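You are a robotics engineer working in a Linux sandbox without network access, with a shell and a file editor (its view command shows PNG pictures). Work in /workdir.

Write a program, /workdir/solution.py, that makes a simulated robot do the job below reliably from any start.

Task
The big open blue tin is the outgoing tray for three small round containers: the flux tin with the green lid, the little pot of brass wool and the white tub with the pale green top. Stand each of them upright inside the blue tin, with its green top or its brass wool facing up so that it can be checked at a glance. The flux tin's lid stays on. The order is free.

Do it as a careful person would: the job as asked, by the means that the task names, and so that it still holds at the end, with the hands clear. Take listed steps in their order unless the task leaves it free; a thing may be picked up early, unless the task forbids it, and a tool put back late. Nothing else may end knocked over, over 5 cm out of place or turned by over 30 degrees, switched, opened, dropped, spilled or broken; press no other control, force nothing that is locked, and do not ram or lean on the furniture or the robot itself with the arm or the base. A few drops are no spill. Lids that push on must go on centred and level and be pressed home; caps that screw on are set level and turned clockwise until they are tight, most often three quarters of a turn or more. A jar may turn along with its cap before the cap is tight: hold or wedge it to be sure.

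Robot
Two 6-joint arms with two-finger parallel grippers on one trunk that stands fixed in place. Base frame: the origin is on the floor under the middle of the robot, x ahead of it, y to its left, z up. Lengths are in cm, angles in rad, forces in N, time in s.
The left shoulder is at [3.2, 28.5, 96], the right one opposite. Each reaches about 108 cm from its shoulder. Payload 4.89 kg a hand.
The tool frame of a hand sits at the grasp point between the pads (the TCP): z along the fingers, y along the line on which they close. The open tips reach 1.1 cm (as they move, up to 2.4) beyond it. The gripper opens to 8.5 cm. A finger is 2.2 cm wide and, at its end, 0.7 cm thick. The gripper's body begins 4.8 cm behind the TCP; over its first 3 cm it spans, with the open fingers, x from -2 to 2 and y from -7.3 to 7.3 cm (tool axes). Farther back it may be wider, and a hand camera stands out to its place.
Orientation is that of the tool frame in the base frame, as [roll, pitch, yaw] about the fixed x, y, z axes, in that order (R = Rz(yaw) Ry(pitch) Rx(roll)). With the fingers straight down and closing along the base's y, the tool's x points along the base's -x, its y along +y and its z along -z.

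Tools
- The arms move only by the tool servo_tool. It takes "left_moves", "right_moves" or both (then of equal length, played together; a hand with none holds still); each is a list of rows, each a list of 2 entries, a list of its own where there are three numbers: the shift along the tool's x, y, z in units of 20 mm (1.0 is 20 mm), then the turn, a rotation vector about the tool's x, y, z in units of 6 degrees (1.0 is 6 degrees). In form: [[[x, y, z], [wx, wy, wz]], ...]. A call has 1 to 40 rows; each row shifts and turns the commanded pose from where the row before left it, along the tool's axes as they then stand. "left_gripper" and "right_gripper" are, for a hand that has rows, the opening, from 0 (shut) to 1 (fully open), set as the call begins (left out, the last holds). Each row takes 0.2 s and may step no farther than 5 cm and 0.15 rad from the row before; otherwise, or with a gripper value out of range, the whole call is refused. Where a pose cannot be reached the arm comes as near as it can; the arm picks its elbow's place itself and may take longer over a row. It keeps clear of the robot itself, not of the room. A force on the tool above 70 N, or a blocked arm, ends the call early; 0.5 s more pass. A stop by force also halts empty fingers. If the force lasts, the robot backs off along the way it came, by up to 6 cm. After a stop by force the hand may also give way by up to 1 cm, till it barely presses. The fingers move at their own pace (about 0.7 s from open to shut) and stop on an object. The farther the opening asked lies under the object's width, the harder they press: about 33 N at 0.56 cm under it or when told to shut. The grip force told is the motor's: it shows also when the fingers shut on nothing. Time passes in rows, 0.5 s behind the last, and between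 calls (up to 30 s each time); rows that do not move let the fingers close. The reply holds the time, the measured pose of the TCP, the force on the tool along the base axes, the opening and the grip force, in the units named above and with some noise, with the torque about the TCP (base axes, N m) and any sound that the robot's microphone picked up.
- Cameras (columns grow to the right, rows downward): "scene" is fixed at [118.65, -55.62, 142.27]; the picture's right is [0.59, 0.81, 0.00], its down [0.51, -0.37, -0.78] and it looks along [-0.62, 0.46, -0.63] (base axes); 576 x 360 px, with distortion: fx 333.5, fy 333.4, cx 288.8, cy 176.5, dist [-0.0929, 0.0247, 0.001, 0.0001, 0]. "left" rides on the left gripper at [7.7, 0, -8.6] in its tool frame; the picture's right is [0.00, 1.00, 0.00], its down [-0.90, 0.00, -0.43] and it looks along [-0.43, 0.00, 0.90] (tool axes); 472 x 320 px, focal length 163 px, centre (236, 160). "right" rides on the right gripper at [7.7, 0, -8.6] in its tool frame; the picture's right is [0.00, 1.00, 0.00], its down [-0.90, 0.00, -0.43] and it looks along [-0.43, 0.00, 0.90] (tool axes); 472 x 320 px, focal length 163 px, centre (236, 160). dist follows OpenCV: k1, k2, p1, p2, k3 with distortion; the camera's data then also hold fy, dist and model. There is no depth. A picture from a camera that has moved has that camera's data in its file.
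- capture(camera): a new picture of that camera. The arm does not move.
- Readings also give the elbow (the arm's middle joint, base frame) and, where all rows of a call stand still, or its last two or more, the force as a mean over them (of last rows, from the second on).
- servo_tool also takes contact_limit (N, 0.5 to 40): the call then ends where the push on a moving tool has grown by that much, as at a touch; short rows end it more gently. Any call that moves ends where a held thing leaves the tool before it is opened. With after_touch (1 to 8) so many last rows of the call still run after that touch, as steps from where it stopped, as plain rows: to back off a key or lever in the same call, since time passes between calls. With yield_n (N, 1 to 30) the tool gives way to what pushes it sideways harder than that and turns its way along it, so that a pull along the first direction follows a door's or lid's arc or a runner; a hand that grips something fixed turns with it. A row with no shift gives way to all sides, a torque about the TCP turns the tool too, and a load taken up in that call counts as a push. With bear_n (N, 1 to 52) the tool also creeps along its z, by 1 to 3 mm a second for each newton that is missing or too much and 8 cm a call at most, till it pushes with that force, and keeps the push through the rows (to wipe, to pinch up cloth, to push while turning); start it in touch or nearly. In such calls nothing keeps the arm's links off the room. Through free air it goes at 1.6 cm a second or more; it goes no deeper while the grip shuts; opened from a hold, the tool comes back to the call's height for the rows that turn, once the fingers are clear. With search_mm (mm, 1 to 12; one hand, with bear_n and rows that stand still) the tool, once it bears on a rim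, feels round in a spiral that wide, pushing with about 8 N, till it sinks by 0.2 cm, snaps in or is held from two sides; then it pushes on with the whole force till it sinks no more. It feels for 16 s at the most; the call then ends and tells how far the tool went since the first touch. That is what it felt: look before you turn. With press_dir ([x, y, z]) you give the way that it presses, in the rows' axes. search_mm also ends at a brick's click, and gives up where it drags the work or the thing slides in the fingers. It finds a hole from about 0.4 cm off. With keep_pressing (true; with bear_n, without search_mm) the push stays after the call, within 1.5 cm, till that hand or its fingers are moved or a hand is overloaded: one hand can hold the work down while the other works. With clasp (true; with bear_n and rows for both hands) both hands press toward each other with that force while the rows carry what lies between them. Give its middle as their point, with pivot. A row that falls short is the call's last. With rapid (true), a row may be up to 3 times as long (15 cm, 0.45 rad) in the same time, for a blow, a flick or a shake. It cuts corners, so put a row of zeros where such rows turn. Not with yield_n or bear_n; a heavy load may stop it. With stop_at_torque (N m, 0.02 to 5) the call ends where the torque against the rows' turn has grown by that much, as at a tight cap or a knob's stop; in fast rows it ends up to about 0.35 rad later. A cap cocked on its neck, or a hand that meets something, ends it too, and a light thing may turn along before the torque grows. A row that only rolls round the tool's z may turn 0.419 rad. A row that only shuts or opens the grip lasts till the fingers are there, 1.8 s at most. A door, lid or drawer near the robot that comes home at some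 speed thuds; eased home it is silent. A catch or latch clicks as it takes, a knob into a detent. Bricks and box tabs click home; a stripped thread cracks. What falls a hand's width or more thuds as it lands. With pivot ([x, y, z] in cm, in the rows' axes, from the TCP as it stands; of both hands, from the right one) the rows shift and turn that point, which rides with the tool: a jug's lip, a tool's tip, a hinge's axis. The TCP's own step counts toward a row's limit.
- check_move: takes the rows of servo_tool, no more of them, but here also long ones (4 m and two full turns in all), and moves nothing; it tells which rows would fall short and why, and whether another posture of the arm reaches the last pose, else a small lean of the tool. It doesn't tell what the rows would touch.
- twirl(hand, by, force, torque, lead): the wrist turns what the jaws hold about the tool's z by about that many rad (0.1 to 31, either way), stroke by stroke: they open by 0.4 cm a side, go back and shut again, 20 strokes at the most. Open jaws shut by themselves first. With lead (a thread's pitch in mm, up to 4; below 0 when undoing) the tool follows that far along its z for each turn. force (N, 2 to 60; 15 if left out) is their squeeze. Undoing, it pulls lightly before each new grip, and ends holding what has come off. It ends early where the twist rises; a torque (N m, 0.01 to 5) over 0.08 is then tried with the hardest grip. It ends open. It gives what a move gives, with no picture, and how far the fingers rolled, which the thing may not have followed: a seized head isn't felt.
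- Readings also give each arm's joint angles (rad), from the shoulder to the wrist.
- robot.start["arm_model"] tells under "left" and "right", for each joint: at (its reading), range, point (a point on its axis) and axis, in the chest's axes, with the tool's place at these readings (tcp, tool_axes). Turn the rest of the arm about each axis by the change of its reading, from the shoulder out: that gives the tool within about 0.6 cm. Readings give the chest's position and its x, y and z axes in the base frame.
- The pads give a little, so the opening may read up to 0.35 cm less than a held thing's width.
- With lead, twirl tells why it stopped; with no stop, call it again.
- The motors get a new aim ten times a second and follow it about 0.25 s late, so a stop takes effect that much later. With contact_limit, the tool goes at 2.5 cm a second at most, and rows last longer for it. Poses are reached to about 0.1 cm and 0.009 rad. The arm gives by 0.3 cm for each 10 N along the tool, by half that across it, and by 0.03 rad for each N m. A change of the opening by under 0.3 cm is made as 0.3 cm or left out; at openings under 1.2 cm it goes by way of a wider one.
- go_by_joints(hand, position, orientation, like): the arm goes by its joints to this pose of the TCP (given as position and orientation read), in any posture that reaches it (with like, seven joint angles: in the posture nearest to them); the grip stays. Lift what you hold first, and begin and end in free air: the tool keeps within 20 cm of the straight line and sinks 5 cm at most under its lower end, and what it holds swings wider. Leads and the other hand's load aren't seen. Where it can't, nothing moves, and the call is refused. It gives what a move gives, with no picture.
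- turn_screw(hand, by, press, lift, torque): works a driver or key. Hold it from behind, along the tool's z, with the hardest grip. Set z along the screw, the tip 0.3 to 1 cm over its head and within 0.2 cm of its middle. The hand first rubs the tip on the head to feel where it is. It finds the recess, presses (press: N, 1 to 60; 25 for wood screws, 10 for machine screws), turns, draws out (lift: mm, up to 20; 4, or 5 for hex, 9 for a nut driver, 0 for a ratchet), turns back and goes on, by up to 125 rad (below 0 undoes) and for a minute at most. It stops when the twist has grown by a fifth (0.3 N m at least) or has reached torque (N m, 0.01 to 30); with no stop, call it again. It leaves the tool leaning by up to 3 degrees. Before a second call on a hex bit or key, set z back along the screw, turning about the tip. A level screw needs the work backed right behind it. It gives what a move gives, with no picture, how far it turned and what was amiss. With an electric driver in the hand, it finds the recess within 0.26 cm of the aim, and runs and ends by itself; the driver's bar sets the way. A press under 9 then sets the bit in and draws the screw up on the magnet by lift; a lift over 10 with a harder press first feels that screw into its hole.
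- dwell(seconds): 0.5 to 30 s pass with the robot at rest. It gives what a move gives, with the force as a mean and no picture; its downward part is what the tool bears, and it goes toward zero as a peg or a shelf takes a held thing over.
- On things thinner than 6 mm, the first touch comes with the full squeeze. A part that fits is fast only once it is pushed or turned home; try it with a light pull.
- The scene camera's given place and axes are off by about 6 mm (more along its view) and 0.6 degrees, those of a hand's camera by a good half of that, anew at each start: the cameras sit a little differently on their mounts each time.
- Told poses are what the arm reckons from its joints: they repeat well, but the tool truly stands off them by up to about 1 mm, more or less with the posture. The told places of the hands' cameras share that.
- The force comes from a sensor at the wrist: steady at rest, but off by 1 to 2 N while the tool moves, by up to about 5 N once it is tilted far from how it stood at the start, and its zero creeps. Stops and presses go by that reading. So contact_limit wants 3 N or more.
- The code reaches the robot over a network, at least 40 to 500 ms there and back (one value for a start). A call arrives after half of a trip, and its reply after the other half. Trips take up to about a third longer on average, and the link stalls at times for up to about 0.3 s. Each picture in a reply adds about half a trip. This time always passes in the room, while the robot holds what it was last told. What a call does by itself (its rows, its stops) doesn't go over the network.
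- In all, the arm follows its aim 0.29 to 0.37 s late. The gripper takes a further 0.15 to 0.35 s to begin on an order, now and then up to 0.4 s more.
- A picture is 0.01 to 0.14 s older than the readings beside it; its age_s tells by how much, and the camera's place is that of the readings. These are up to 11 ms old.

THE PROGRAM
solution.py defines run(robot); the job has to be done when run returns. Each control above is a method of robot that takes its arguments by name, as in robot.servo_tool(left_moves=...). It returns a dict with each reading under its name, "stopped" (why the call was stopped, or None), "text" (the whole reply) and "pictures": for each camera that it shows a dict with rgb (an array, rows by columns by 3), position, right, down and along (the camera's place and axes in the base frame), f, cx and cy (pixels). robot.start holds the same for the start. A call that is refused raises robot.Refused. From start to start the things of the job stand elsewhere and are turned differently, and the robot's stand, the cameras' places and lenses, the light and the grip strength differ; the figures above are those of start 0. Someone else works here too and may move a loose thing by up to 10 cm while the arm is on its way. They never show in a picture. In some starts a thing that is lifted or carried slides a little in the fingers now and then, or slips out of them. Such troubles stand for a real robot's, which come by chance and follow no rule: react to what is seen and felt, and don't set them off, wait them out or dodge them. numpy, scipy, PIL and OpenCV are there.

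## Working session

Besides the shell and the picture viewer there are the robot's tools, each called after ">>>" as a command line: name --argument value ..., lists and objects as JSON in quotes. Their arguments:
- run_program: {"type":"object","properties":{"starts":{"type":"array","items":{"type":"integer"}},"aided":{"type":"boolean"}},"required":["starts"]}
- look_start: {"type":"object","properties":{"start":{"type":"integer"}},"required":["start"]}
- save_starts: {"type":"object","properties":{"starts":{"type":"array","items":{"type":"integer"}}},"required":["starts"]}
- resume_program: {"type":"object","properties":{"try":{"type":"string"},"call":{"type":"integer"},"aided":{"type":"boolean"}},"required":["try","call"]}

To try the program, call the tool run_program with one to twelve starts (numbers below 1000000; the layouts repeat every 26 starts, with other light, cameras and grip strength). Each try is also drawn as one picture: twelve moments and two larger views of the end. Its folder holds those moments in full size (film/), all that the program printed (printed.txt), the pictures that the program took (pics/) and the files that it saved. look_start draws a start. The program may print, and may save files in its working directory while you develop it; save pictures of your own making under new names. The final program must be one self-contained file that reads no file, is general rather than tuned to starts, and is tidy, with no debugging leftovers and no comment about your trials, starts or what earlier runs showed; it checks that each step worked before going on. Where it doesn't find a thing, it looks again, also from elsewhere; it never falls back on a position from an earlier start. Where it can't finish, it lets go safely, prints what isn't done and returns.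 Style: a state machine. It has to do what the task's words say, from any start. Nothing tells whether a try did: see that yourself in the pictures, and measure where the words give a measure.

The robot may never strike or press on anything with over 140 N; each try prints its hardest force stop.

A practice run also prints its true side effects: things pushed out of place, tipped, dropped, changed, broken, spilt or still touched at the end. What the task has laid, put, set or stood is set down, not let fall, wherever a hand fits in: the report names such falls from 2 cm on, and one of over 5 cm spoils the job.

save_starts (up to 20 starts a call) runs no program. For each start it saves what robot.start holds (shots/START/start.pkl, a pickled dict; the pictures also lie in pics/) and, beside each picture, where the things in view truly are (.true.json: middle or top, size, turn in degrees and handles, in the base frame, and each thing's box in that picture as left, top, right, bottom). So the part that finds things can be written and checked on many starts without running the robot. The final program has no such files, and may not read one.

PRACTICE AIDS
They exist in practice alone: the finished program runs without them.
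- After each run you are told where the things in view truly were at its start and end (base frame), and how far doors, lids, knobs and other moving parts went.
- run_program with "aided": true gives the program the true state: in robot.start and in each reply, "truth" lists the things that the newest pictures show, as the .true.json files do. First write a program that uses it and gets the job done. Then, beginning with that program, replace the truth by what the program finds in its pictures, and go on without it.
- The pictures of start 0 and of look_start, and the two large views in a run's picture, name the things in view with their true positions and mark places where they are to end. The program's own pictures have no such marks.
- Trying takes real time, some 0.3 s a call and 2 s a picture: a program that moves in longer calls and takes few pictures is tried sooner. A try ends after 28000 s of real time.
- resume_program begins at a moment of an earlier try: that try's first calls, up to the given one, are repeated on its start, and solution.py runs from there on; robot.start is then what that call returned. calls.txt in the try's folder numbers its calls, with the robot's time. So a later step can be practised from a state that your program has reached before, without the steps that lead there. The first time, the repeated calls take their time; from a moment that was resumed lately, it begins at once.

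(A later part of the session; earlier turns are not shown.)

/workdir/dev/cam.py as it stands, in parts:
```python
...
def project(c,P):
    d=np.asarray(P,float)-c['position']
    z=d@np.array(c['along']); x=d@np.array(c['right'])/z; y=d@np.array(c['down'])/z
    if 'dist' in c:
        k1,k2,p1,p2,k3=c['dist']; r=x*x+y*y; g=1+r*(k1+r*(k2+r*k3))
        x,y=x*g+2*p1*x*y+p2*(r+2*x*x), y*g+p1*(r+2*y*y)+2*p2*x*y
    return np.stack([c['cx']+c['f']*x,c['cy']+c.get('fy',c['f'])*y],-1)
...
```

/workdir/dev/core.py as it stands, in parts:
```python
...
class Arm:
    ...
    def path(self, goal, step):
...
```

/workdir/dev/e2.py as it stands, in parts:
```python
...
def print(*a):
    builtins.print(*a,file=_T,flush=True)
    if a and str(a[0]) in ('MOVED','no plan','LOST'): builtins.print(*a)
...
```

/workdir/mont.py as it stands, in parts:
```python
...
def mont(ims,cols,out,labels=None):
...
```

>>> run_program --starts '[1,2,4,7,9,15,17,21,22,24]' --aided true

```text
start 1: the program ran to its end; ended at 179 s after 94 calls; force stops 0; side effects: none; picture: runs/005_start1/film.png
truly, at the start (base frame, cm): flux tin middle [89.8, -16.2, 76.9], turned -45.0 degrees; spares tin middle [63.1, -7.5, 80.2], turned 38.0 degrees; brass wool tip cleaner middle [39.5, 8.0, 77.2], turned -132.0 degrees; tub of degreasing paste middle [84.8, -31.7, 77.2], turned 58.0 degrees; brass wool middle [39.5, 8.0, 78.1], slid to -0.0 (shut 0.0, open 1.1); black meter lead middle [63.0, 25.3, 76.3]; red meter lead middle [74.2, 11.1, 76.3]; voltmeter dial middle [73.2, 23.8, 79.3], turned to 0.0 degrees (shut 0.0, open 90.0); six volt battery middle [50.9, 36.1, 81.3], turned -48.0 degrees; blue voltmeter middle [74.2, 24.8, 77.4], turned -45.0 degrees; red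 meter probe middle [79.4, 19.4, 76.6], turned -135.0 degrees; six volt battery middle [55.4, 40.0, 81.3], turned -44.0 degrees; black meter clip middle [71.7, 32.9, 76.6], turned -45.0 degrees; six volt battery middle [59.9, 44.0, 81.3], turned -40.0 degrees
truly, at the end (base frame, cm): spares tin middle [63.1, -7.5, 80.2], turned 38.0 degrees; brass wool tip cleaner middle [62.3, -12.6, 77.6], turned -45.0 degrees; tub of degreasing paste middle [60.8, -4.1, 77.6], turned 50.0 degrees; six volt battery middle [50.9, 36.1, 81.3], turned -48.0 degrees; six volt battery middle [55.4, 40.0, 81.3], turned -44.0 degrees; six volt battery middle [59.9, 44.0, 81.3], turned -40.0 degrees; black meter lead middle [63.0, 25.3, 76.3]; brass wool middle [62.3, -12.6, 78.5], slid to -0.0 (shut 0.0, open 1.1); black meter clip middle [71.7, 32.9, 76.6], turned -45.0 degrees; voltmeter dial middle [73.2, 23.8, 79.3], turned to 0.0 degrees (shut 0.0, open 90.0); blue voltmeter middle [74.2, 24.8, 77.4], turned -45.0 degrees; flux tin lid middle [68.3, -7.9, 78.0], turned -165.0 degrees
truly, parts that move: brass wool slides from 0 (shut) to 11 (open) mm: -0 at the start, -0 to -0 on the way, -0 at the end; voltmeter dial turns from 0 (shut) to 90 (open) degrees: 0 at the start, 0 to 0 on the way, 0 at the end; new power switch button slides from 0 (shut) to 3 (open) mm: -0 at the start, -0 to -0 on the way, -0 at the end
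MOVED tub of degreasing paste [ 84.8 -31.7] [ 87.5 -36.8] [(2.2, array([ 44.96,  31.96, 105.98])), (13.9, array([ 88.12, -34.06,  79.86]))]
LOST brass stopped in row 9 (left hand): the held thing left the tool; the commanded pose is now the measured one [39.85  8.05 90.2 ]
LOST {'flux tin': ([68.3, -7.9, 77.3], 0), 'spares tin': ([63.1, -7.5, 80.2], 0), 'brass wool tip cleaner': ([39.5, 7.6, 77.2], 0), 'tub of degreasing paste': ([60.8, -4.1, 77.6], 0), 'flux tin lid': ([68.3, -7.9, 78.0], 0)}
LOST brass stopped in row 6 (left hand): the held thing left the tool; the commanded pose is now the measured one [39.87  7.56 86.15]
LOST {'spares tin': ([63.1, -7.5, 80.2], 0), 'brass wool tip cleaner': ([39.4, 7.7, 77.2], 0), 'tub of degreasing paste': ([60.8, -4.1, 77.6], 0), 'flux tin lid': ([68.3, -7.9, 78.0], 0)}

start 2: the program ran to its end; ended at 146 s after 67 calls; force stops 0; side effects: none; picture: runs/005_start2/film.png
truly, at the start (base frame, cm): spares tin middle [69.4, 0.9, 80.2], turned 61.0 degrees; brass wool tip cleaner middle [49.6, 25.7, 77.2], turned -54.0 degrees; tub of degreasing paste middle [81.7, -14.0, 77.2], turned 62.0 degrees; brass wool middle [49.6, 25.7, 78.1], slid to -0.0 (shut 0.0, open 1.1); six volt battery middle [54.4, 46.7, 81.3], turned -48.0 degrees; black meter lead middle [66.6, 35.9, 76.3]; voltmeter dial middle [76.8, 34.4, 79.3], turned to 0.0 degrees (shut 0.0, open 90.0); six volt battery middle [59.0, 50.6, 81.3], turned -44.0 degrees; red meter lead middle [77.7, 21.7, 76.3]; blue voltmeter middle [77.8, 35.4, 77.4], turned -45.0 degrees
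truly, at the end (base frame, cm): spares tin middle [69.4, 0.9, 80.2], turned 61.0 degrees; brass wool tip cleaner middle [74.3, 2.6, 77.6], turned 146.0 degrees; tub of degreasing paste middle [65.6, 2.7, 77.6], turned 66.0 degrees; six volt battery middle [54.4, 46.7, 81.3], turned -48.0 degrees; six volt battery middle [59.0, 50.6, 81.3], turned -44.0 degrees; black meter lead middle [66.6, 35.9, 76.3]; six volt battery middle [63.5, 54.6, 81.3], turned -40.0 degrees; voltmeter dial middle [76.8, 34.4, 79.3], turned to 0.0 degrees (shut 0.0, open 90.0); black meter clip middle [75.3, 43.5, 76.6], turned -45.0 degrees; blue voltmeter middle [77.8, 35.4, 77.4], turned -45.0 degrees
truly, parts that move: brass wool slides from 0 (shut) to 11 (open) mm: -0 at the start, -0 to -0 on the way, -0 at the end; voltmeter dial turns from 0 (shut) to 90 (open) degrees: 0 at the start, 0 to 0 on the way, 0 at the end; new power switch button slides from 0 (shut) to 3 (open) mm: -0 at the start, -0 to -0 on the way, -0 at the end

start 4: the program ran to its end; ended at 132 s after 70 calls; force stops 0; side effects: none; picture: runs/005_start4/film.png
truly, at the start (base frame, cm): flux tin middle [93.3, -19.8, 76.9], turned -45.0 degrees; spares tin middle [71.1, -15.2, 80.2], turned 40.0 degrees; brass wool tip cleaner middle [57.5, 12.4, 77.2], turned -135.0 degrees; tub of degreasing paste middle [100.6, -34.2, 77.2], turned 54.0 degrees; brass wool middle [57.5, 12.4, 78.1], slid to -0.0 (shut 0.0, open 1.1); six volt battery middle [54.4, 32.5, 81.3], turned -48.0 degrees; black meter lead middle [66.6, 21.8, 76.3]; voltmeter dial middle [76.8, 20.3, 79.3], turned to 0.0 degrees (shut 0.0, open 90.0); six volt battery middle [59.0, 36.5, 81.3], turned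 -44.0 degrees; red meter lead middle [77.7, 7.6, 76.3]; blue voltmeter middle [77.8, 21.2, 77.4], turned -45.0 degrees; red meter probe middle [83.0, 15.8, 76.6], turned -135.0 degrees; six volt battery middle [63.5, 40.5, 81.3], turned -40.0 degrees; black meter clip middle [75.3, 29.3, 76.6], turned -45.0 degrees; flux tin lid middle [93.3, -19.8, 77.6], turned -45.0 degrees
truly, at the end (base frame, cm): spares tin middle [71.1, -15.2, 80.2], turned 40.0 degrees; brass wool tip cleaner middle [72.8, -20.0, 77.6], turned -25.0 degrees; tub of degreasing paste middle [72.8, -11.5, 77.6], turned 54.0 degrees; six volt battery middle [54.4, 32.5, 81.3], turned -48.0 degrees; black meter lead middle [66.6, 21.8, 76.3]; flux tin lid middle [65.8, -16.6, 78.0], turned 85.0 degrees; brass wool middle [72.8, -20.0, 78.5], slid to -0.0 (shut 0.0, open 1.1); black meter clip middle [75.3, 29.3, 76.6], turned -45.0 degrees; voltmeter dial middle [76.8, 20.3, 79.3], turned to 0.0 degrees (shut 0.0, open 90.0); blue voltmeter middle [77.8, 21.2, 77.4], turned -45.0 degrees
truly, parts that move: brass wool slides from 0 (shut) to 11 (open) mm: -0 at the start, -0 to -0 on the way, -0 at the end; voltmeter dial turns from 0 (shut) to 90 (open) degrees: 0 at the start, 0 to 0 on the way, 0 at the end; worn power switch button slides from 0 (shut) to 3 (open) mm: -0 at the start, -0 to -0 on the way, -0 at the end; fan speed slider slides from 0 (shut) to 5 (open) mm: 0 at the start, 0 to 0 on the way, 0 at the end; soldering iron switch turns from -12 (shut) to 12 (open) degrees: -12 at the start, -12 to -12 on the way, -12 at the end; power strip switch turns from -12 (shut) to 12 (open) degrees: 12 at the start, 12 to 12 on the way, 12 at the end; new power switch button slides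 from 0 (shut) to 3 (open) mm: -0 at the start, -0 to -0 on the way, -0 at the end
MOVED tub of degreasing paste [100.6 -34.2] [100.3 -42.7] [(2.0, array([ 44.91,  31.98, 105.98])), (15.7, array([ 98.84, -37.9 ,  79.96]))]

start 7: the program ran to its end; ended at 168 s after 102 calls; force stops 0; side effects: tip cleaner was dropped, not set down; flux tin was dropped, not set down; flux tin was let fall 10 cm into its place; picture: runs/005_start7/film.png
truly, at the start (base frame, cm): flux tin middle [96.9, -9.2, 76.9], turned -45.0 degrees; spares tin middle [75.6, 4.6, 80.2], turned -132.0 degrees; brass wool tip cleaner middle [58.5, 28.9, 77.2], turned -106.0 degrees; tub of degreasing paste middle [106.8, -22.7, 77.2], turned 51.0 degrees; brass wool middle [58.5, 28.9, 78.1], slid to -0.0 (shut 0.0, open 1.1); six volt battery middle [58.0, 43.1, 81.3], turned -48.0 degrees; six volt battery middle [62.5, 47.1, 81.3], turned -44.0 degrees; black meter lead middle [70.1, 32.4, 76.3]; voltmeter dial middle [80.3, 30.8, 79.3], turned to 0.0 degrees (shut 0.0, open 90.0); six volt battery middle [67.0, 51.1, 81.3], turned -40.0 degrees; blue voltmeter middle [81.3, 31.8, 77.4], turned -45.0 degrees; black meter clip middle [78.8, 39.9, 76.6], turned -45.0 degrees; red meter lead middle [81.3, 18.1, 76.3]; red meter probe middle [86.5, 26.4, 76.6], turned -135.0 degrees; flux tin lid middle [96.9, -9.2, 77.6], turned -45.0 degrees
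truly, at the end (base frame, cm): flux tin middle [96.2, -2.7, 76.9], turned -17.0 degrees; spares tin middle [75.6, 4.6, 80.2], turned -132.0 degrees; brass wool tip cleaner middle [76.9, 8.9, 80.1], turned -104.0 degrees; tub of degreasing paste middle [79.2, 7.2, 77.6], turned 69.0 degrees; six volt battery middle [58.0, 43.1, 81.3], turned -48.0 degrees; six volt battery middle [62.5, 47.1, 81.3], turned -44.0 degrees; six volt battery middle [67.0, 51.1, 81.3], turned -40.0 degrees; black meter lead middle [70.1, 32.4, 76.3]; voltmeter dial middle [80.3, 30.8, 79.3], turned to 0.0 degrees (shut 0.0, open 90.0)
truly, parts that move: brass wool slides from 0 (shut) to 11 (open) mm: -0 at the start, -0 to -0 on the way, -0 at the end; voltmeter dial turns from 0 (shut) to 90 (open) degrees: 0 at the start, 0 to 0 on the way, 0 at the end; torch slider slides from 0 (shut) to 7 (open) mm: 0 at the start, 0 to 0 on the way, 0 at the end; new power switch button slides from 0 (shut) to 3 (open) mm: -0 at the start, -0 to -0 on the way, -0 at the end; worn power switch button slides from 0 (shut) to 3 (open) mm: -0 at the start, -0 to -0 on the way, -0 at the end
LOST flux None [86.59 -1.68 90.44]
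MOVED flux tin [86.3 -1. ] [88.4 -2.2] [(1.5, array([ 45.02,  32.01, 105.99])), (65.5, array([86.36, -1.74, 91.88]))]
LOST {'flux tin': ([88.4, -2.2, 77.1], 180), 'spares tin': ([75.6, 4.6, 80.2], 0), 'brass wool tip cleaner': ([58.5, 28.9, 77.2], 0), 'tub of degreasing paste': ([79.2, 7.1, 77.6], 0), 'flux tin lid': ([88.4, -2.2, 76.4], 180)}
LOST flux None [87.04 -1.84 90.29]
MOVED flux tin [86.7 -1.1] [106.8  -9.3] [(1.5, array([ 45.02,  32.01, 105.99])), (84.1, array([86.92, -1.85, 91.13]))]
LOST {'flux tin': ([106.8, -9.3, 77.1], 180), 'spares tin': ([75.6, 4.6, 80.2], 0), 'brass wool tip cleaner': ([58.5, 28.9, 77.2], 0), 'tub of degreasing paste': ([79.2, 7.1, 77.6], 0), 'flux tin lid': ([106.8, -9.3, 76.4], 180)}
LOST flux None [99.74 -5.13 90.28]
MOVED flux tin [100.1  -3.9] [104.1  -8. ] [(1.5, array([ 45.02,  32.01, 105.99])), (106.2, array([99.5 , -5.2 , 91.95]))]
LOST {'flux tin': ([104.1, -8.0, 76.9], 0), 'spares tin': ([75.6, 4.6, 80.2], 0), 'brass wool tip cleaner': ([58.5, 28.9, 77.2], 0), 'tub of degreasing paste': ([79.2, 7.1, 77.6], 0), 'flux tin lid': ([104.1, -8.0, 77.6], 0)}
LOST flux None [97.32 -3.82 90.45]
MOVED flux tin lid [97.6 -2.9] [96.2 -2.7] [(1.5, array([ 45.02,  32.01, 105.99])), (125.9, array([97.17, -3.81, 91.93]))]
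LOST {'spares tin': ([75.6, 4.6, 80.2], 0), 'brass wool tip cleaner': ([58.5, 28.9, 77.2], 0), 'tub of degreasing paste': ([79.2, 7.1, 77.6], 0), 'flux tin lid': ([96.2, -2.7, 77.6], 0)}
MOVED brass wool tip cleaner [58.5 28.9] [48.9 30.8] [(138.9, array([62.84, 28.89, 78.52])), (130.7, array([ 44.94, -31.95, 105.98]))]
LOST brass None [77.81  7.57 90.47]
MOVED brass wool tip cleaner [77.5  7.6] [76.9  8.9] [(160.9, array([77.65,  7.68, 92.02])), (130.7, array([ 44.94, -31.95, 105.98]))]
LOST {'flux tin': ([96.2, -2.7, 76.9], 0), 'spares tin': ([75.6, 4.6, 80.2], 0), 'brass wool tip cleaner': ([76.9, 8.9, 80.1], 0), 'tub of degreasing paste': ([79.2, 7.2, 77.6], 0), 'flux tin lid': ([96.2, -2.7, 77.6], 0)}

start 9: the program ran to its end; ended at 137 s after 65 calls; force stops 0; side effects: none; picture: runs/005_start9/film.png
truly, at the start (base frame, cm): flux tin middle [89.8, -16.2, 76.9], turned -45.0 degrees; spares tin middle [68.9, -12.3, 80.2], turned -41.0 degrees; brass wool tip cleaner middle [59.9, 10.6, 77.2], turned -83.0 degrees; tub of degreasing paste middle [95.8, -40.4, 77.2], turned -35.0 degrees; brass wool middle [59.9, 10.6, 78.1], slid to -0.0 (shut 0.0, open 1.1); black meter lead middle [63.0, 25.3, 76.3]; six volt battery middle [50.9, 36.1, 81.3], turned -48.0 degrees; voltmeter dial middle [73.2, 23.8, 79.3], turned to 0.0 degrees (shut 0.0, open 90.0); six volt battery middle [55.4, 40.0, 81.3], turned -44.0 degrees; red meter lead middle [74.2, 11.1, 76.3]; blue voltmeter middle [74.2, 24.8, 77.4], turned -45.0 degrees; red meter probe middle [79.4, 19.4, 76.6], turned -135.0 degrees; black meter clip middle [71.7, 32.9, 76.6], turned -45.0 degrees; six volt battery middle [59.9, 44.0, 81.3], turned -40.0 degrees
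truly, at the end (base frame, cm): flux tin middle [64.5, -9.7, 77.3], turned -175.0 degrees; spares tin middle [68.9, -12.3, 80.2], turned -41.0 degrees; brass wool tip cleaner middle [72.2, -8.4, 77.6], turned 147.0 degrees; tub of degreasing paste middle [69.3, -16.5, 77.6], turned -31.0 degrees; six volt battery middle [50.9, 36.1, 81.3], turned -48.0 degrees; six volt battery middle [55.4, 40.0, 81.3], turned -44.0 degrees; six volt battery middle [59.9, 44.0, 81.3], turned -40.0 degrees; black meter lead middle [63.0, 25.3, 76.3]; black meter clip middle [71.7, 32.9, 76.6], turned -45.0 degrees; voltmeter dial middle [73.2, 23.8, 79.3], turned to 0.0 degrees (shut 0.0, open 90.0); flux tin lid middle [64.5, -9.7, 78.0], turned -175.0 degrees; blue voltmeter middle [74.2, 24.8, 77.4], turned -45.0 degrees
truly, parts that move: brass wool slides from 0 (shut) to 11 (open) mm: -0 at the start, -0 to -0 on the way, -0 at the end; voltmeter dial turns from 0 (shut) to 90 (open) degrees: 0 at the start, 0 to 0 on the way, 0 at the end; torch slider slides from 0 (shut) to 7 (open) mm: 0 at the start, 0 to 0 on the way, 0 at the end; soldering iron switch turns from -12 (shut) to 12 (open) degrees: -12 at the start, -12 to -12 on the way, -12 at the end; worn power switch button slides from 0 (shut) to 3 (open) mm: -0 at the start, -0 to -0 on the way, -0 at the end; power strip switch turns from -12 (shut) to 12 (open) degrees: 12 at the start, 12 to 12 on the way, 12 at the end; new power switch button slides from 0 (shut) to 3 (open) mm: -0 at the start, -0 to -0 on the way, -0 at the end

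start 15: the program ran to its end; ended at 139 s after 65 calls; force stops 0; side effects: none; picture: runs/005_start15/film.png
truly, at the start (base frame, cm): flux tin middle [93.3, -5.6, 76.9], turned -45.0 degrees; spares tin middle [72.4, -1.7, 80.2], turned -39.0 degrees; brass wool tip cleaner middle [62.0, 19.2, 77.2], turned 158.0 degrees; tub of degreasing paste middle [103.7, -19.4, 77.2], turned -152.0 degrees; voltmeter dial middle [76.8, 34.4, 79.3], turned to 0.0 degrees (shut 0.0, open 90.0); brass wool middle [62.0, 19.2, 78.1], slid to -0.0 (shut 0.0, open 1.1); black meter lead middle [66.5, 35.9, 76.3]; blue voltmeter middle [77.8, 35.4, 77.4], turned -45.0 degrees; red meter lead middle [77.7, 21.7, 76.3]; red meter probe middle [83.0, 30.0, 76.6], turned -135.0 degrees; six volt battery middle [54.4, 46.7, 81.3], turned -48.0 degrees; black meter clip middle [75.3, 43.5, 76.6], turned -45.0 degrees; six volt battery middle [59.0, 50.7, 81.3], turned -44.0 degrees; six volt battery middle [63.5, 54.6, 81.3], turned -40.0 degrees; bulb cap middle [88.7, 52.7, 84.9], turned -45.0 degrees; bulb cap middle [93.2, 48.2, 84.9], turned -45.0 degrees
truly, at the end (base frame, cm): flux tin middle [67.4, 0.1, 77.3], turned 55.0 degrees; spares tin middle [72.4, -1.7, 80.2], turned -39.0 degrees; brass wool tip cleaner middle [71.1, -6.7, 77.6], turned -127.0 degrees; tub of degreasing paste middle [75.9, 0.6, 77.6], turned -137.0 degrees; six volt battery middle [54.4, 46.7, 81.3], turned -48.0 degrees; six volt battery middle [59.0, 50.7, 81.3], turned -44.0 degrees; black meter lead middle [66.5, 35.9, 76.3]; six volt battery middle [63.5, 54.6, 81.3], turned -40.0 degrees; voltmeter dial middle [76.8, 34.4, 79.3], turned to 0.0 degrees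 (shut 0.0, open 90.0); black meter clip middle [75.3, 43.5, 76.6], turned -45.0 degrees; blue voltmeter middle [77.8, 35.4, 77.4], turned -45.0 degrees
truly, parts that move: voltmeter dial turns from 0 (shut) to 90 (open) degrees: 0 at the start, 0 to 0 on the way, 0 at the end; brass wool slides from 0 (shut) to 11 (open) mm: -0 at the start, -0 to -0 on the way, -0 at the end; new power switch button slides from 0 (shut) to 3 (open) mm: -0 at the start, -0 to -0 on the way, -0 at the end; worn power switch button slides from 0 (shut) to 3 (open) mm: -0 at the start, -0 to -0 on the way, -0 at the end

start 17: the program ran to its end; ended at 135 s after 77 calls; force stops 0; side effects: none; picture: runs/005_start17/film.png
truly, at the start (base frame, cm): flux tin middle [89.8, -16.3, 76.9], turned -45.0 degrees; spares tin middle [62.8, -0.4, 80.2], turned 140.0 degrees; brass wool tip cleaner middle [52.3, 12.2, 77.2], turned -129.0 degrees; tub of degreasing paste middle [96.3, -37.6, 77.2], turned -118.0 degrees; voltmeter dial middle [73.3, 23.8, 79.3], turned to 0.0 degrees (shut 0.0, open 90.0); brass wool middle [52.3, 12.2, 78.1], slid to -0.0 (shut 0.0, open 1.1); red meter lead middle [74.2, 11.1, 76.3]; black meter lead middle [63.0, 25.3, 76.3]; blue voltmeter middle [74.2, 24.7, 77.4], turned -45.0 degrees; red meter probe middle [79.4, 19.3, 76.6], turned -135.0 degrees; black meter clip middle [71.7, 32.8, 76.6], turned -45.0 degrees; six volt battery middle [50.9, 36.1, 81.3], turned -48.0 degrees; six volt battery middle [55.4, 40.0, 81.3], turned -44.0 degrees; six volt battery middle [60.0, 44.0, 81.3], turned -40.0 degrees; bulb cap middle [89.7, 37.5, 84.9], turned -45.0 degrees; bulb cap middle [85.2, 42.1, 84.9], turned -45.0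 degrees
truly, at the end (base frame, cm): flux tin middle [58.8, -3.8, 77.3], turned 80.0 degrees; spares tin middle [62.8, -0.4, 80.2], turned 140.0 degrees; brass wool tip cleaner middle [66.7, -3.7, 77.6], turned -74.0 degrees; tub of degreasing paste middle [62.5, 3.8, 77.6], turned -112.0 degrees; six volt battery middle [50.9, 36.1, 81.3], turned -48.0 degrees; six volt battery middle [55.4, 40.0, 81.3], turned -44.0 degrees; six volt battery middle [60.0, 44.0, 81.3], turned -40.0 degrees; black meter lead middle [63.0, 25.3, 76.3]; black meter clip middle [71.7, 32.8, 76.6], turned -45.0 degrees; voltmeter dial middle [73.3, 23.8, 79.3], turned to 0.0 degrees (shut 0.0, open 90.0); blue voltmeter middle [74.2, 24.7, 77.4], turned -45.0 degrees; flux tin lid middle [58.8, -3.8, 78.0], turned 80.0 degrees
truly, parts that move: voltmeter dial turns from 0 (shut) to 90 (open) degrees: 0 at the start, 0 to 0 on the way, 0 at the end; brass wool slides from 0 (shut) to 11 (open) mm: -0 at the start, -0 to -0 on the way, -0 at the end; torch slider slides from 0 (shut) to 7 (open) mm: 0 at the start, 0 to 0 on the way, 0 at the end; soldering iron switch turns from -12 (shut) to 12 (open) degrees: -12 at the start, -12 to -12 on the way, -12 at the end; power strip switch turns from -12 (shut) to 12 (open) degrees: 12 at the start, 12 to 12 on the way, 12 at the end; worn power switch button slides from 0 (shut) to 3 (open) mm: -0 at the start, -0 to -0 on the way, -0 at the end; new power switch button slides from 0 (shut) to 3 (open) mm: -0 at the start, -0 to -0 on the way, -0 at the end
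LOST tub stopped in row 6 (right hand): the held thing left the tool; the commanded pose is now the measured one [ 96.36 -37.64  86.06]
LOST {'flux tin': ([89.8, -16.3, 76.9], 0), 'spares tin': ([62.8, -0.4, 80.2], 0), 'brass wool tip cleaner': ([52.3, 12.2, 77.2], 0), 'tub of degreasing paste': ([95.9, -36.5, 77.2], 0), 'flux tin lid': ([89.8, -16.3, 77.6], 0)}

start 21: the program ran to its end; ended at 166 s after 98 calls; force stops 0; side effects: flux tin tipped; flux tin was dropped, not set down; flux tin was let fall 11 cm into its place; picture: runs/005_start21/film.png
truly, at the start (base frame, cm): flux tin middle [93.3, -5.6, 76.9], turned -45.0 degrees; spares tin middle [69.4, 6.5, 80.2], turned 59.0 degrees; brass wool tip cleaner middle [49.3, 27.1, 77.2], turned 156.0 degrees; tub of degreasing paste middle [80.7, -8.7, 77.2], turned 116.0 degrees; black meter lead middle [66.5, 35.9, 76.3]; voltmeter dial middle [76.8, 34.4, 79.3], turned to 0.0 degrees (shut 0.0, open 90.0); brass wool middle [49.3, 27.1, 78.1], slid to -0.0 (shut 0.0, open 1.1); six volt battery middle [54.4, 46.7, 81.3], turned -48.0 degrees; blue voltmeter middle [77.8, 35.4, 77.4], turned -45.0 degrees; six volt battery middle [59.0, 50.7, 81.3], turned -44.0 degrees; red meter lead middle [77.7, 21.7, 76.3]; black meter clip middle [75.3, 43.5, 76.6], turned -45.0 degrees; red meter probe middle [83.0, 30.0, 76.6], turned -135.0 degrees; six volt battery middle [63.5, 54.6, 81.3], turned -40.0 degrees; bulb cap middle [88.7, 52.7, 84.9], turned -45.0 degrees; bulb cap middle [93.2, 48.2, 84.9], turned -45.0 degrees
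truly, at the end (base frame, cm): flux tin middle [87.5, -4.6, 77.1], turned -72.0 degrees; spares tin middle [69.4, 6.5, 80.2], turned 59.0 degrees; brass wool tip cleaner middle [69.5, 1.3, 77.6], turned -117.0 degrees; tub of degreasing paste middle [66.4, 9.4, 77.6], turned 108.0 degrees; six volt battery middle [54.4, 46.7, 81.3], turned -48.0 degrees; six volt battery middle [59.0, 50.7, 81.3], turned -44.0 degrees; black meter lead middle [66.5, 35.9, 76.3]; six volt battery middle [63.5, 54.6, 81.3], turned -40.0 degrees; voltmeter dial middle [76.8, 34.4, 79.3], turned to 0.0 degrees (shut 0.0, open 90.0); black meter clip middle [75.3, 43.5, 76.6], turned -45.0 degrees; blue voltmeter middle [77.8, 35.4, 77.4], turned -45.0 degrees
truly, parts that move: voltmeter dial turns from 0 (shut) to 90 (open) degrees: 0 at the start, 0 to 0 on the way, 0 at the end; brass wool slides from 0 (shut) to 11 (open) mm: -0 at the start, -0 to -0 on the way, -0 at the end; new power switch button slides from 0 (shut) to 3 (open) mm: -0 at the start, -0 to -0 on the way, -0 at the end
MOVED tub of degreasing paste [80.7 -8.7] [ 81.9 -14.1] [(1.8, array([ 44.95,  31.98, 105.95])), (14.3, array([ 83.55, -11.62,  79.98]))]
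LOST flux None [91.15 -4.7  90.48]
LOST {'flux tin': ([91.9, -4.2, 76.9], 0), 'spares tin': ([69.4, 6.5, 80.2], 0), 'brass wool tip cleaner': ([49.3, 27.1, 77.2], 0), 'tub of degreasing paste': ([66.4, 9.4, 77.6], 0), 'flux tin lid': ([91.9, -4.2, 77.6], 0)}
LOST flux None [89.9  -3.31 90.4 ]
MOVED flux tin [89.7 -2.7] [89.5 -6.6] [(1.8, array([ 44.95,  31.98, 105.95])), (90.5, array([89.77, -3.35, 91.12]))]
LOST {'flux tin': ([89.5, -6.6, 77.1], 180), 'spares tin': ([69.4, 6.5, 80.2], 0), 'brass wool tip cleaner': ([49.3, 27.1, 77.2], 0), 'tub of degreasing paste': ([66.4, 9.4, 77.6], 0), 'flux tin lid': ([89.5, -6.6, 76.4], 180)}
LOST flux None [87.95 -5.68 90.16]
LOST {'flux tin': ([87.5, -4.6, 77.1], 180), 'spares tin': ([69.4, 6.5, 80.2], 0), 'brass wool tip cleaner': ([49.3, 27.1, 77.2], 0), 'tub of degreasing paste': ([66.4, 9.4, 77.6], 0), 'flux tin lid': ([87.5, -4.6, 76.4], 180)}

start 22: the program ran to its end; ended at 150 s after 82 calls; force stops 0; side effects: none; picture: runs/005_start22/film.png
truly, at the start (base frame, cm): flux tin middle [86.3, -12.7, 76.9], turned -45.0 degrees; spares tin middle [59.8, 2.8, 80.2], turned -61.0 degrees; brass wool tip cleaner middle [46.8, 17.0, 77.2], turned 176.0 degrees; tub of degreasing paste middle [89.6, -36.6, 77.2], turned 179.0 degrees; brass wool middle [46.8, 17.0, 78.1], slid to -0.0 (shut 0.0, open 1.1); black meter lead middle [59.5, 28.8, 76.3]; voltmeter dial middle [69.7, 27.3, 79.3], turned to 0.0 degrees (shut 0.0, open 90.0); six volt battery middle [47.4, 39.6, 81.3], turned -48.0 degrees; red meter lead middle [70.7, 14.6, 76.3]; blue voltmeter middle [70.7, 28.3, 77.4], turned -45.0 degrees; six volt battery middle [51.9, 43.6, 81.3], turned -44.0 degrees; red meter probe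 middle [75.9, 22.9, 76.6], turned -135.0 degrees; black meter clip middle [68.2, 36.4, 76.6], turned -45.0 degrees; six volt battery middle [56.4, 47.5, 81.3], turned -40.0 degrees; bulb cap middle [81.7, 45.6, 84.9], turned -45.0 degrees; bulb cap middle [86.2, 41.1, 84.9], turned -45.0 degrees
truly, at the end (base frame, cm): spares tin middle [59.8, 2.8, 80.2], turned -61.0 degrees; brass wool tip cleaner middle [55.5, 0.2, 77.6], turned 151.0 degrees; tub of degreasing paste middle [61.0, 6.7, 77.6], turned 174.0 degrees; six volt battery middle [47.4, 39.6, 81.3], turned -48.0 degrees; six volt battery middle [51.9, 43.6, 81.3], turned -44.0 degrees; six volt battery middle [56.4, 47.5, 81.3], turned -40.0 degrees; black meter lead middle [59.5, 28.8, 76.3]; voltmeter dial middle [69.7, 27.3, 79.3], turned to 0.0 degrees (shut 0.0, open 90.0); black meter clip middle [68.2, 36.4, 76.6], turned -45.0 degrees; blue voltmeter middle [70.7, 28.3, 77.4], turned -45.0 degrees; red meter lead middle [70.7, 14.6, 76.3]; red meter probe middle [75.9, 22.9, 76.6], turned -135.0 degrees; brass wool middle [55.5, 0.2, 78.5], slid to -0.0 (shut 0.0, open 1.1); bulb cap middle [81.7, 45.6, 84.9], turned -45.0 degrees; screw dish middle [70.0, 55.9, 78.1], turned -45.0 degrees
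truly, parts that move: brass wool slides from 0 (shut) to 11 (open) mm: -0 at the start, -0 to -0 on the way, -0 at the end; voltmeter dial turns from 0 (shut) to 90 (open) degrees: 0 at the start, 0 to 0 on the way, 0 at the end; soldering iron switch turns from -12 (shut) to 12 (open) degrees: -12 at the start, -12 to -12 on the way, -12 at the end; power strip switch turns from -12 (shut) to 12 (open) degrees: 12 at the start, 12 to 12 on the way, 12 at the end; worn power switch button slides from 0 (shut) to 3 (open) mm: -0 at the start, -0 to -0 on the way, -0 at the end; torch slider slides from 0 (shut) to 7 (open) mm: 0 at the start, 0 to 0 on the way, 0 at the end; new power switch button slides from 0 (shut) to 3 (open) mm: -0 at the start, -0 to -0 on the way, -0 at the end
MOVED tub of degreasing paste [ 89.6 -36.6] [ 96.8 -42.9] [(1.6, array([ 44.99,  31.98, 105.98])), (13.9, array([ 91.68, -39.96,  78.62]))]
LOST tub stopped in row 9 (right hand): the held thing left the tool; the commanded pose is now the measured one [ 96.82 -42.98  90.48]
LOST {'flux tin': ([86.3, -12.7, 76.9], 0), 'spares tin': ([59.8, 2.8, 80.2], 0), 'brass wool tip cleaner': ([46.8, 17.0, 77.2], 0), 'tub of degreasing paste': ([96.7, -43.2, 77.2], 0)}

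start 24: the program ran to its end; ended at 162 s after 93 calls; force stops 0; side effects: flux tin tipped; tip cleaner tipped; tip cleaner was dropped, not set down; picture: runs/005_start24/film.png
truly, at the start (base frame, cm): flux tin middle [93.3, -12.7, 76.9], turned -45.0 degrees; spares tin middle [73.1, -2.0, 80.2], turned 38.0 degrees; brass wool tip cleaner middle [55.6, 4.2, 77.2], turned 20.0 degrees; tub of degreasing paste middle [94.4, -34.4, 77.2], turned -11.0 degrees; six volt battery middle [54.4, 39.6, 81.3], turned -48.0 degrees; brass wool middle [55.6, 4.2, 78.1], slid to -0.0 (shut 0.0, open 1.1); black meter lead middle [66.6, 28.8, 76.3]; six volt battery middle [59.0, 43.6, 81.3], turned -44.0 degrees; voltmeter dial middle [76.8, 27.3, 79.3], turned to 0.0 degrees (shut 0.0, open 90.0); six volt battery middle [63.5, 47.5, 81.3], turned -40.0 degrees; blue voltmeter middle [77.8, 28.3, 77.4], turned -45.0 degrees; red meter lead middle [77.7, 14.6, 76.3]; black meter clip middle [75.3, 36.4, 76.6], turned -45.0 degrees; red meter probe middle [83.0, 22.9, 76.6], turned -135.0 degrees
truly, at the end (base frame, cm): flux tin middle [74.6, -7.4, 77.5], turned -139.0 degrees; spares tin middle [73.1, -2.0, 80.2], turned 37.0 degrees; brass wool tip cleaner middle [79.9, -4.9, 79.5], turned -102.0 degrees; tub of degreasing paste middle [73.9, 2.0, 77.6], turned -13.0 degrees; six volt battery middle [54.4, 39.6, 81.3], turned -48.0 degrees; six volt battery middle [59.0, 43.6, 81.3], turned -44.0 degrees; six volt battery middle [63.5, 47.5, 81.3], turned -40.0 degrees; black meter lead middle [66.6, 28.8, 76.3]; voltmeter dial middle [76.8, 27.3, 79.3], turned to 0.0 degrees (shut 0.0, open 90.0); black meter clip middle [75.3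, 36.4, 76.6], turned -45.0 degrees; blue voltmeter middle [77.8, 28.3, 77.4], turned -45.0 degrees
truly, parts that move: brass wool slides from 0 (shut) to 11 (open) mm: -0 at the start, -0 to -0 on the way, -0 at the end; voltmeter dial turns from 0 (shut) to 90 (open) degrees: 0 at the start, 0 to 0 on the way, 0 at the end; new power switch button slides from 0 (shut) to 3 (open) mm: -0 at the start, -0 to -0 on the way, -0 at the end; worn power switch button slides from 0 (shut) to 3 (open) mm: -0 at the start, -0 to -0 on the way, -0 at the end
MOVED tub of degreasing paste [ 94.4 -34.4] [ 98.8 -27.7] [(1.6, array([ 44.96,  31.98, 106.05])), (14.2, array([ 95.21, -38.44,  78.02]))]
LOST flux None [87.84 -8.36 90.48]
MOVED flux tin [87.6 -7.9] [90.1  1.8] [(1.6, array([ 44.96,  31.98, 106.05])), (72.9, array([87.75, -8.42, 91.28]))]
LOST {'flux tin': ([90.1, 1.8, 77.2], 7), 'spares tin': ([73.1, -2.0, 80.2], 0), 'brass wool tip cleaner': ([55.6, 4.2, 77.2], 0), 'tub of degreasing paste': ([74.2, 2.0, 77.6], 0), 'flux tin lid': ([90.0, 1.7, 77.9], 7)}
LOST flux None [87.47  2.71 90.44]
MOVED flux tin [87.1  1.9] [90.1  0.8] [(98.7, array([87.28,  2.74, 91.17])), (77.2, array([ 45.03, -32.07, 105.98]))]
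LOST {'flux tin': ([90.1, 0.8, 77.1], 180), 'spares tin': ([73.1, -2.0, 80.2], 0), 'brass wool tip cleaner': ([55.6, 4.2, 77.2], 0), 'tub of degreasing paste': ([74.2, 2.0, 77.6], 0), 'flux tin lid': ([90.1, 0.8, 76.4], 180)}
LOST brass None [77.48 -0.12 90.48]
MOVED brass wool tip cleaner [77.2 -0.2] [79.9 -4.9] [(156.2, array([ 7.735e+01, -5.000e-02,  9.121e+01])), (77.2, array([ 45.03, -32.07, 105.98]))]
LOST {'flux tin': ([74.6, -7.4, 77.5], 180), 'spares tin': ([73.1, -2.0, 80.2], 0), 'brass wool tip cleaner': ([79.9, -4.9, 79.5], 90), 'tub of degreasing paste': ([73.9, 2.0, 77.6], 0), 'flux tin lid': ([74.6, -7.4, 76.8], 180)}
```

```bash
cd /workdir; for s in 7 21 24; do echo == $s; grep -B5 -m2 "None \[[0-9]" runs/005_start$s/trace.txt | grep -E "t=|seat" | cut -c1-230; done; grep -h "^grip\|seat z" runs/005_start*/trace.txt | awk '{if($1=="grip")printf "g%s/%s ",$2,$3; else printf "dz%.2f ",$5-$3}'
```

```text
== 7
  right t=59.8 goal [96.41 -9.54 90.5 ] h35 l25 err [ 0.09 -0.05 -0.06] 0.1 0.1 F [-0.8, -0.4, -0.3] w 5.92 gf 30.3 slack 4.7 q4 0.679 q7 2.723 stop None []
  seat flux tin bearing 160.0 wall 1.4000000000000001 gap 1.4 room 1.61 True
  right t=63.5 goal [81.57  2.43 90.5 ] h160 l25 err [ 5.02 -4.11 -0.06] -43.2 -0.0 F [-0.6, -0.6, -0.3] w 5.92 gf 29.5 slack -4.8 q4 0.054 q7 1.279 stop None []
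  right t=80.8 goal [88.56 -2.78 90.5 ] h105 l25 err [ 0.01  0.04 -0.25] 0.3 -0.1 F [-0.8, 0.0, 0.1] w 5.52 gf 30.0 slack 0.8 q4 0.286 q7 1.48 stop None []
  seat flux tin bearing 160.0 wall 1.4000000000000001 gap 1.4 room 1.61 True
  right t=82.3 goal [81.57  2.43 90.5 ] h160 l25 err [ 5.47 -4.27 -0.21] -44.6 -0.1 F [-0.6, -0.4, 0.0] w 5.52 gf 29.3 slack -4.8 q4 0.072 q7 1.304 stop None []
== 21
  right t=67.5 goal [93.25 -6.2  90.5 ] h85 l25 err [-0.04  0.01  0.01] 0.0 0.2 F [0.1, -0.4, -0.9] w 5.92 gf 34.6 slack 1.1 q4 0.339 q7 1.817 stop None []
  seat flux tin bearing 265.0 wall 1.4000000000000001 gap 1.4 room 1.46 True
  right t=69.4 goal [69.95 12.83 90.5 ] h265 l25 err [ 2.120e+01 -1.753e+01 -2.000e-02] -165.4 -0.0 F [0.3, -0.6, -0.9] w 5.92 gf 35.1 slack -1.9 q4 0.019 q7 1.557 stop None []
  right t=86.5 goal [91.9 -4.8 90.5] h90 l25 err [-0.02  0.09  0.  ] 0.1 -0.0 F [0.1, -0.8, -1.5] w 5.81 gf 33.0 slack 1.1 q4 0.318 q7 1.742 stop None []
  seat flux tin bearing 265.0 wall 1.4000000000000001 gap 1.4 room 1.46 True
  right t=88.5 goal [69.95 12.83 90.5 ] h265 l25 err [ 19.95 -16.14  -0.1 ] -160.8 0.1 F [0.2, -0.4, -1.0] w 5.81 gf 32.6 slack -1.9 q4 0.052 q7 1.487 stop None []
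== 24
  right t=68.5 goal [ 93.14 -13.28  90.5 ] h75 l25 err [ 0.04 -0.05  0.07] 0.2 -0.1 F [-0.6, 1.5, -0.4] w 5.76 gf 33.6 slack 4.6 q4 0.668 q7 1.923 stop None []
  seat flux tin bearing 200.0 wall 1.4000000000000001 gap 1.4 room 1.39 True
  right t=71.0 goal [79.07  0.17 90.5 ] h200 l25 err [ 8.77 -8.53 -0.02] -79.4 -0.0 F [-0.1, 0.8, -0.3] w 5.76 gf 33.6 slack -5.3 q4 0.07 q7 1.127 stop None []
  left t=95.0 goal [90.16  2.58 90.5 ] h260 l35 err [-0.06 -0.07 -0.06] 0.2 -0.2 F [1.9, 0.9, 0.2] w 5.92 gf 38.1 slack 1.0 q4 0.335 q7 1.534 stop None []
  seat flux tin bearing 210.0 wall 1.4000000000000001 gap 1.4 room 1.28 True
  left t=96.8 goal [81.45  2.82 90.5 ] h210 l35 err [ 6.02 -0.11 -0.06] 35.8 -0.3 F [2.6, 0.4, -0.1] w 5.92 gf 38.3 slack -3.8 q4 0.044 q7 1.241 stop None []
g8.0/24.7 dz0.13 g5.92/26.9 dz0.00 g6.2/25.8 g6.2/25.5 g6.12/23.3 dz-0.07 g7.92/25.9 dz0.01 g5.92/31.8 dz0.04 g6.16/27.8 dz0.07 g7.93/23.8 g7.93/23.9 dz-0.00 g5.93/27.9 dz0.01 g6.08/23.4 dz0.04 g7.99/31.4 dz0.01 g5.92/35.1 dz-0.01 g6.12/29.6 dz-0.07 g7.99/32.3 dz0.51 g5.92/35.1 g5.81/32.7 g5.48/28.7 g6.1/30.5 dz0.05 g7.92/33.7 g7.88/32.9 dz0.43 g5.76/34.7 dz0.01 g6.05/32.4 dz-0.02 g7.95/34.6 dz-0.03 g5.76/33.6 g5.92/38.3 g5.76/34.0 dz0.00 g6.11/31.9 g7.92/37.1 dz0.09 g5.91/42.3 dz0.08 g6.19/38.7 dz-0.07 g8.0/27.3 dz0.06 g5.92/30.1 g5.52/29.7 g5.52/29.8 g5.92/31.5 g6.2/27.9 g8.0/34.1 dz0.05 g5.88/34.5 dz-0.09 g6.12/32.7 dz0.00 
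```

```bash
cd /workdir; cat > dev/data.py <<'E'
import pickle,json,glob,os,numpy as np
KEY={'tub of degreasing paste':'tub','brass wool tip cleaner':'pot','flux tin':'flux','flux tin lid':'flux','spares tin':'tray'}
def shots():
    lay={}
    S=sorted(int(x) for x in os.listdir('/workdir/shots'))
    for s in S:
        for t in json.load(open(f'/workdir/shots/{s}/pics/000_scene.true.json'))['things']:
            if t['name'] in KEY: lay.setdefault(s%26,{})[KEY[t['name']]]=np.array(t['centre'][:2])
    lay[18].setdefault('flux',np.array([86.3,-12.7])); lay[23].setdefault('flux',np.array([89.8,-16.2]))
    for s in S:
        d=pickle.load(open(f'/workdir/shots/{s}/start.pkl','rb'))
        for c,p in d['pictures'].items():
            yield dict(run=f's{s}',cam=c,tag='start',pic=p,held=None,width=8.5,true={k:(v,76.0,0) for k,v in lay[s%26].items()})
def runs(pat='/workdir/runs/00[45]_*/log.pkl'):
    for f in sorted(glob.glob(pat)):
        cur={}
        for l in pickle.load(open(f,'rb')):
            for n,(c,tilt) in l['truth'].items():
                half={'tub of degreasing paste':1.25,'brass wool tip cleaner':1.2,'flux tin':0.9,'flux tin lid':1.6,'spares tin':4.25}[n]
                cur[KEY[n]]=(np.array(c[:2]),c[2]-half,tilt)
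            yield dict(run=f.split('/')[-2],cam=l['cam'],tag=l['tag'],pic=l['pic'],held=l['held'],width=l['width'],frame=l['frame'],true=dict(cur))
E
cat > /tmp/c.py <<'E'
import sys; sys.path[:0]=['/workdir/dev','/workdir']
from data import *; from cam import *; from mont import *
import itertools
SZ={'tub':(4,2.5),'flux':(2.9,2.0),'pot':(3.1,2.4)}
rng=np.random.default_rng(0)
tiles={k:[] for k in SZ}
for d in itertools.chain(shots(),runs()):
    if d['tag']=='start' and d['cam']!='scene': continue
    for k,(r,h) in SZ.items():
        if k not in d['true']: continue
        w=d['tag'].split()
        if not(d['tag'] in('start','end') or (w[0][:3]=={'pot':'bra'}.get(k,k[:3]) and w[1] in('hover','ready','after'))): continue
        xy,z,tilt=d['true'][k]
        g=np.linspace(-6,6,72); X,Y=np.meshgrid(g,g)
        uv=project(d['pic'],np.stack([X+xy[0],xy[1]-Y,0*X+z+h],-1)).astype(np.float32)
        tiles[k].append(cv2.remap(d['pic']['rgb'][...,::-1],uv[...,0]-.5,uv[...,1]-.5,cv2.INTER_LINEAR))
T=[]
for k in SZ:
    i=np.sort(rng.choice(len(tiles[k]),100,replace=False)); T+=[tiles[k][j] for j in i]
mont(T,20,'/workdir/v/a.png')
E
python3 /tmp/c.py
```

```text
(no output)
```

View /workdir/v/a.png

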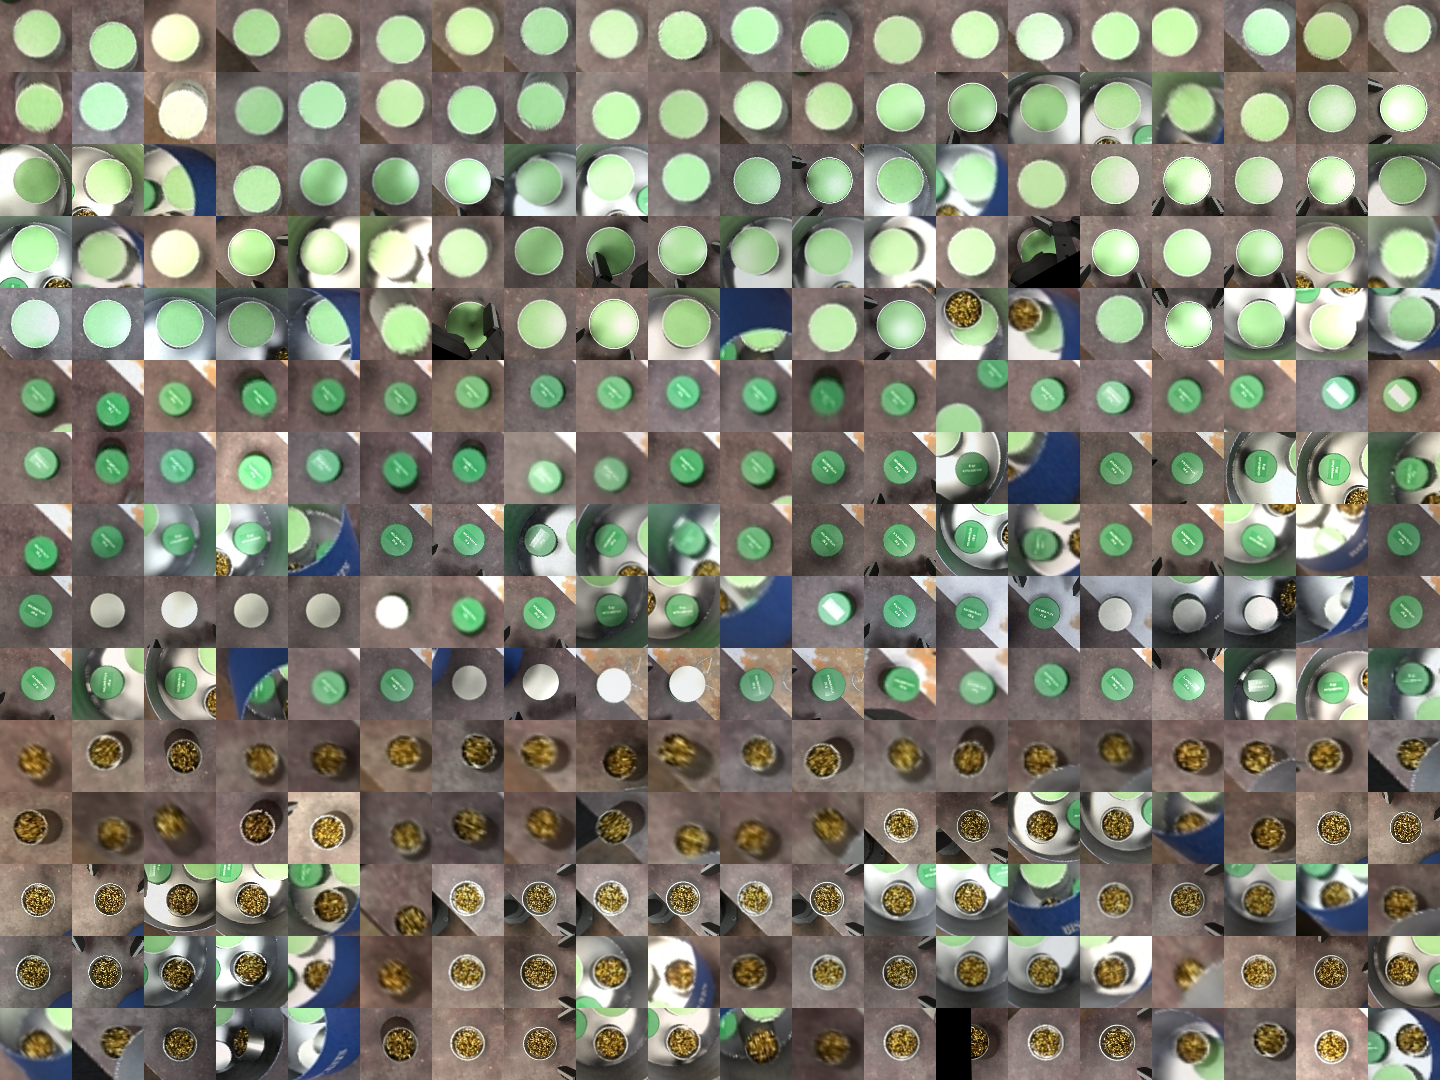

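```bash
cd /workdir; cat > /tmp/c.py <<'E'
import sys; sys.path[:0]=['/workdir/dev','/workdir']
from data import *; from cam import *
import itertools
np.set_printoptions(precision=2,suppress=True,linewidth=200)
SZ={'tub':(4,2.5),'flux':(2.9,2.0),'pot':(3.1,2.4)}
S={}
for d in itertools.chain(shots(),runs()):
    if d['tag']=='start' and d['cam']!='scene': continue
    for k,(r,h) in SZ.items():
        if k not in d['true']: continue
        w=d['tag'].split()
        if not(d['tag']=='start' or (d['tag']=='end' and d['cam']!='scene') or (w[0][:3]=={'pot':'bra'}.get(k,k[:3]) and w[1] in('hover','ready','after'))): continue
        xy,z,tilt=d['true'][k]
        if tilt: continue
        g=np.linspace(-1,1,30); X,Y=np.meshgrid(g,g); m=X*X+Y*Y<(0.25 if d['cam']=='scene' else .6)
        uv=project(d['pic'],np.stack([X*r+xy[0],xy[1]-Y*r,0*X+z+h],-1)).astype(np.float32)
        c=cv2.remap(d['pic']['rgb'],uv[...,0]-.5,uv[...,1]-.5,cv2.INTER_LINEAR)[m].astype(float)
        mu=c.mean(0)+10
        S.setdefault((k,d['cam']=='scene'),[]).append([np.log(mu[0]/mu[1]),np.log(mu[2]/mu[1]),mu[1]-10,c[:,1].std()/mu[1]])
for k,v in sorted(S.items()):
    v=np.array(v); print(k,len(v))
    for i,n in enumerate('rbLt'): print('  ',n,np.percentile(v[:,i],[0,2,10,50,90,98,100]))
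E
python3 /tmp/c.py
```

```text
('flux', False) 49
   r [-0.59 -0.57 -0.55 -0.49 -0.37 -0.21 -0.16]
   b [-0.43 -0.42 -0.39 -0.35 -0.25 -0.15 -0.14]
   L [121.21 127.26 148.24 176.07 196.26 214.13 216.09]
   t [0.06 0.06 0.07 0.1  0.16 0.19 0.2 ]
('flux', True) 51
   r [-0.68 -0.68 -0.62 -0.43 -0.19 -0.07  0.1 ]
   b [-0.44 -0.44 -0.42 -0.33 -0.16 -0.07 -0.01]
   L [ 92.82 144.5  168.7  190.34 228.38 238.07 250.41]
   t [0.02 0.02 0.06 0.07 0.11 0.28 0.29]
('pot', False) 53
   r [0.11 0.11 0.13 0.17 0.2  0.23 0.24]
   b [-0.78 -0.76 -0.7  -0.55 -0.46 -0.43 -0.42]
   L [ 36.08  72.2   82.56 101.62 122.62 144.53 147.35]
   t [0.22 0.24 0.28 0.37 0.57 0.61 1.04]
('pot', True) 52
   r [0.15 0.15 0.16 0.22 0.26 0.29 0.31]
   b [-0.88 -0.87 -0.82 -0.73 -0.36 -0.05 -0.05]
   L [ 52.52  64.52  69.57  89.37 102.91 112.82 127.81]
   t [0.05 0.06 0.2  0.26 0.38 0.4  0.41]
('tub', False) 62
   r [-0.35 -0.33 -0.29 -0.22 -0.08 -0.04 -0.03]
   b [-0.46 -0.43 -0.4  -0.3  -0.18 -0.09 -0.07]
   L [ 83.15 103.   177.27 229.69 254.25 254.73 254.78]
   t [0.   0.   0.01 0.04 0.1  0.39 0.57]
('tub', True) 52
   r [-0.29 -0.28 -0.26 -0.2  -0.12 -0.   -0.  ]
   b [-0.4  -0.39 -0.37 -0.3  -0.2  -0.12 -0.1 ]
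   L [204.46 213.18 221.42 240.66 254.39 254.79 254.82]
   t [0.   0.   0.   0.01 0.01 0.04 0.14]
```

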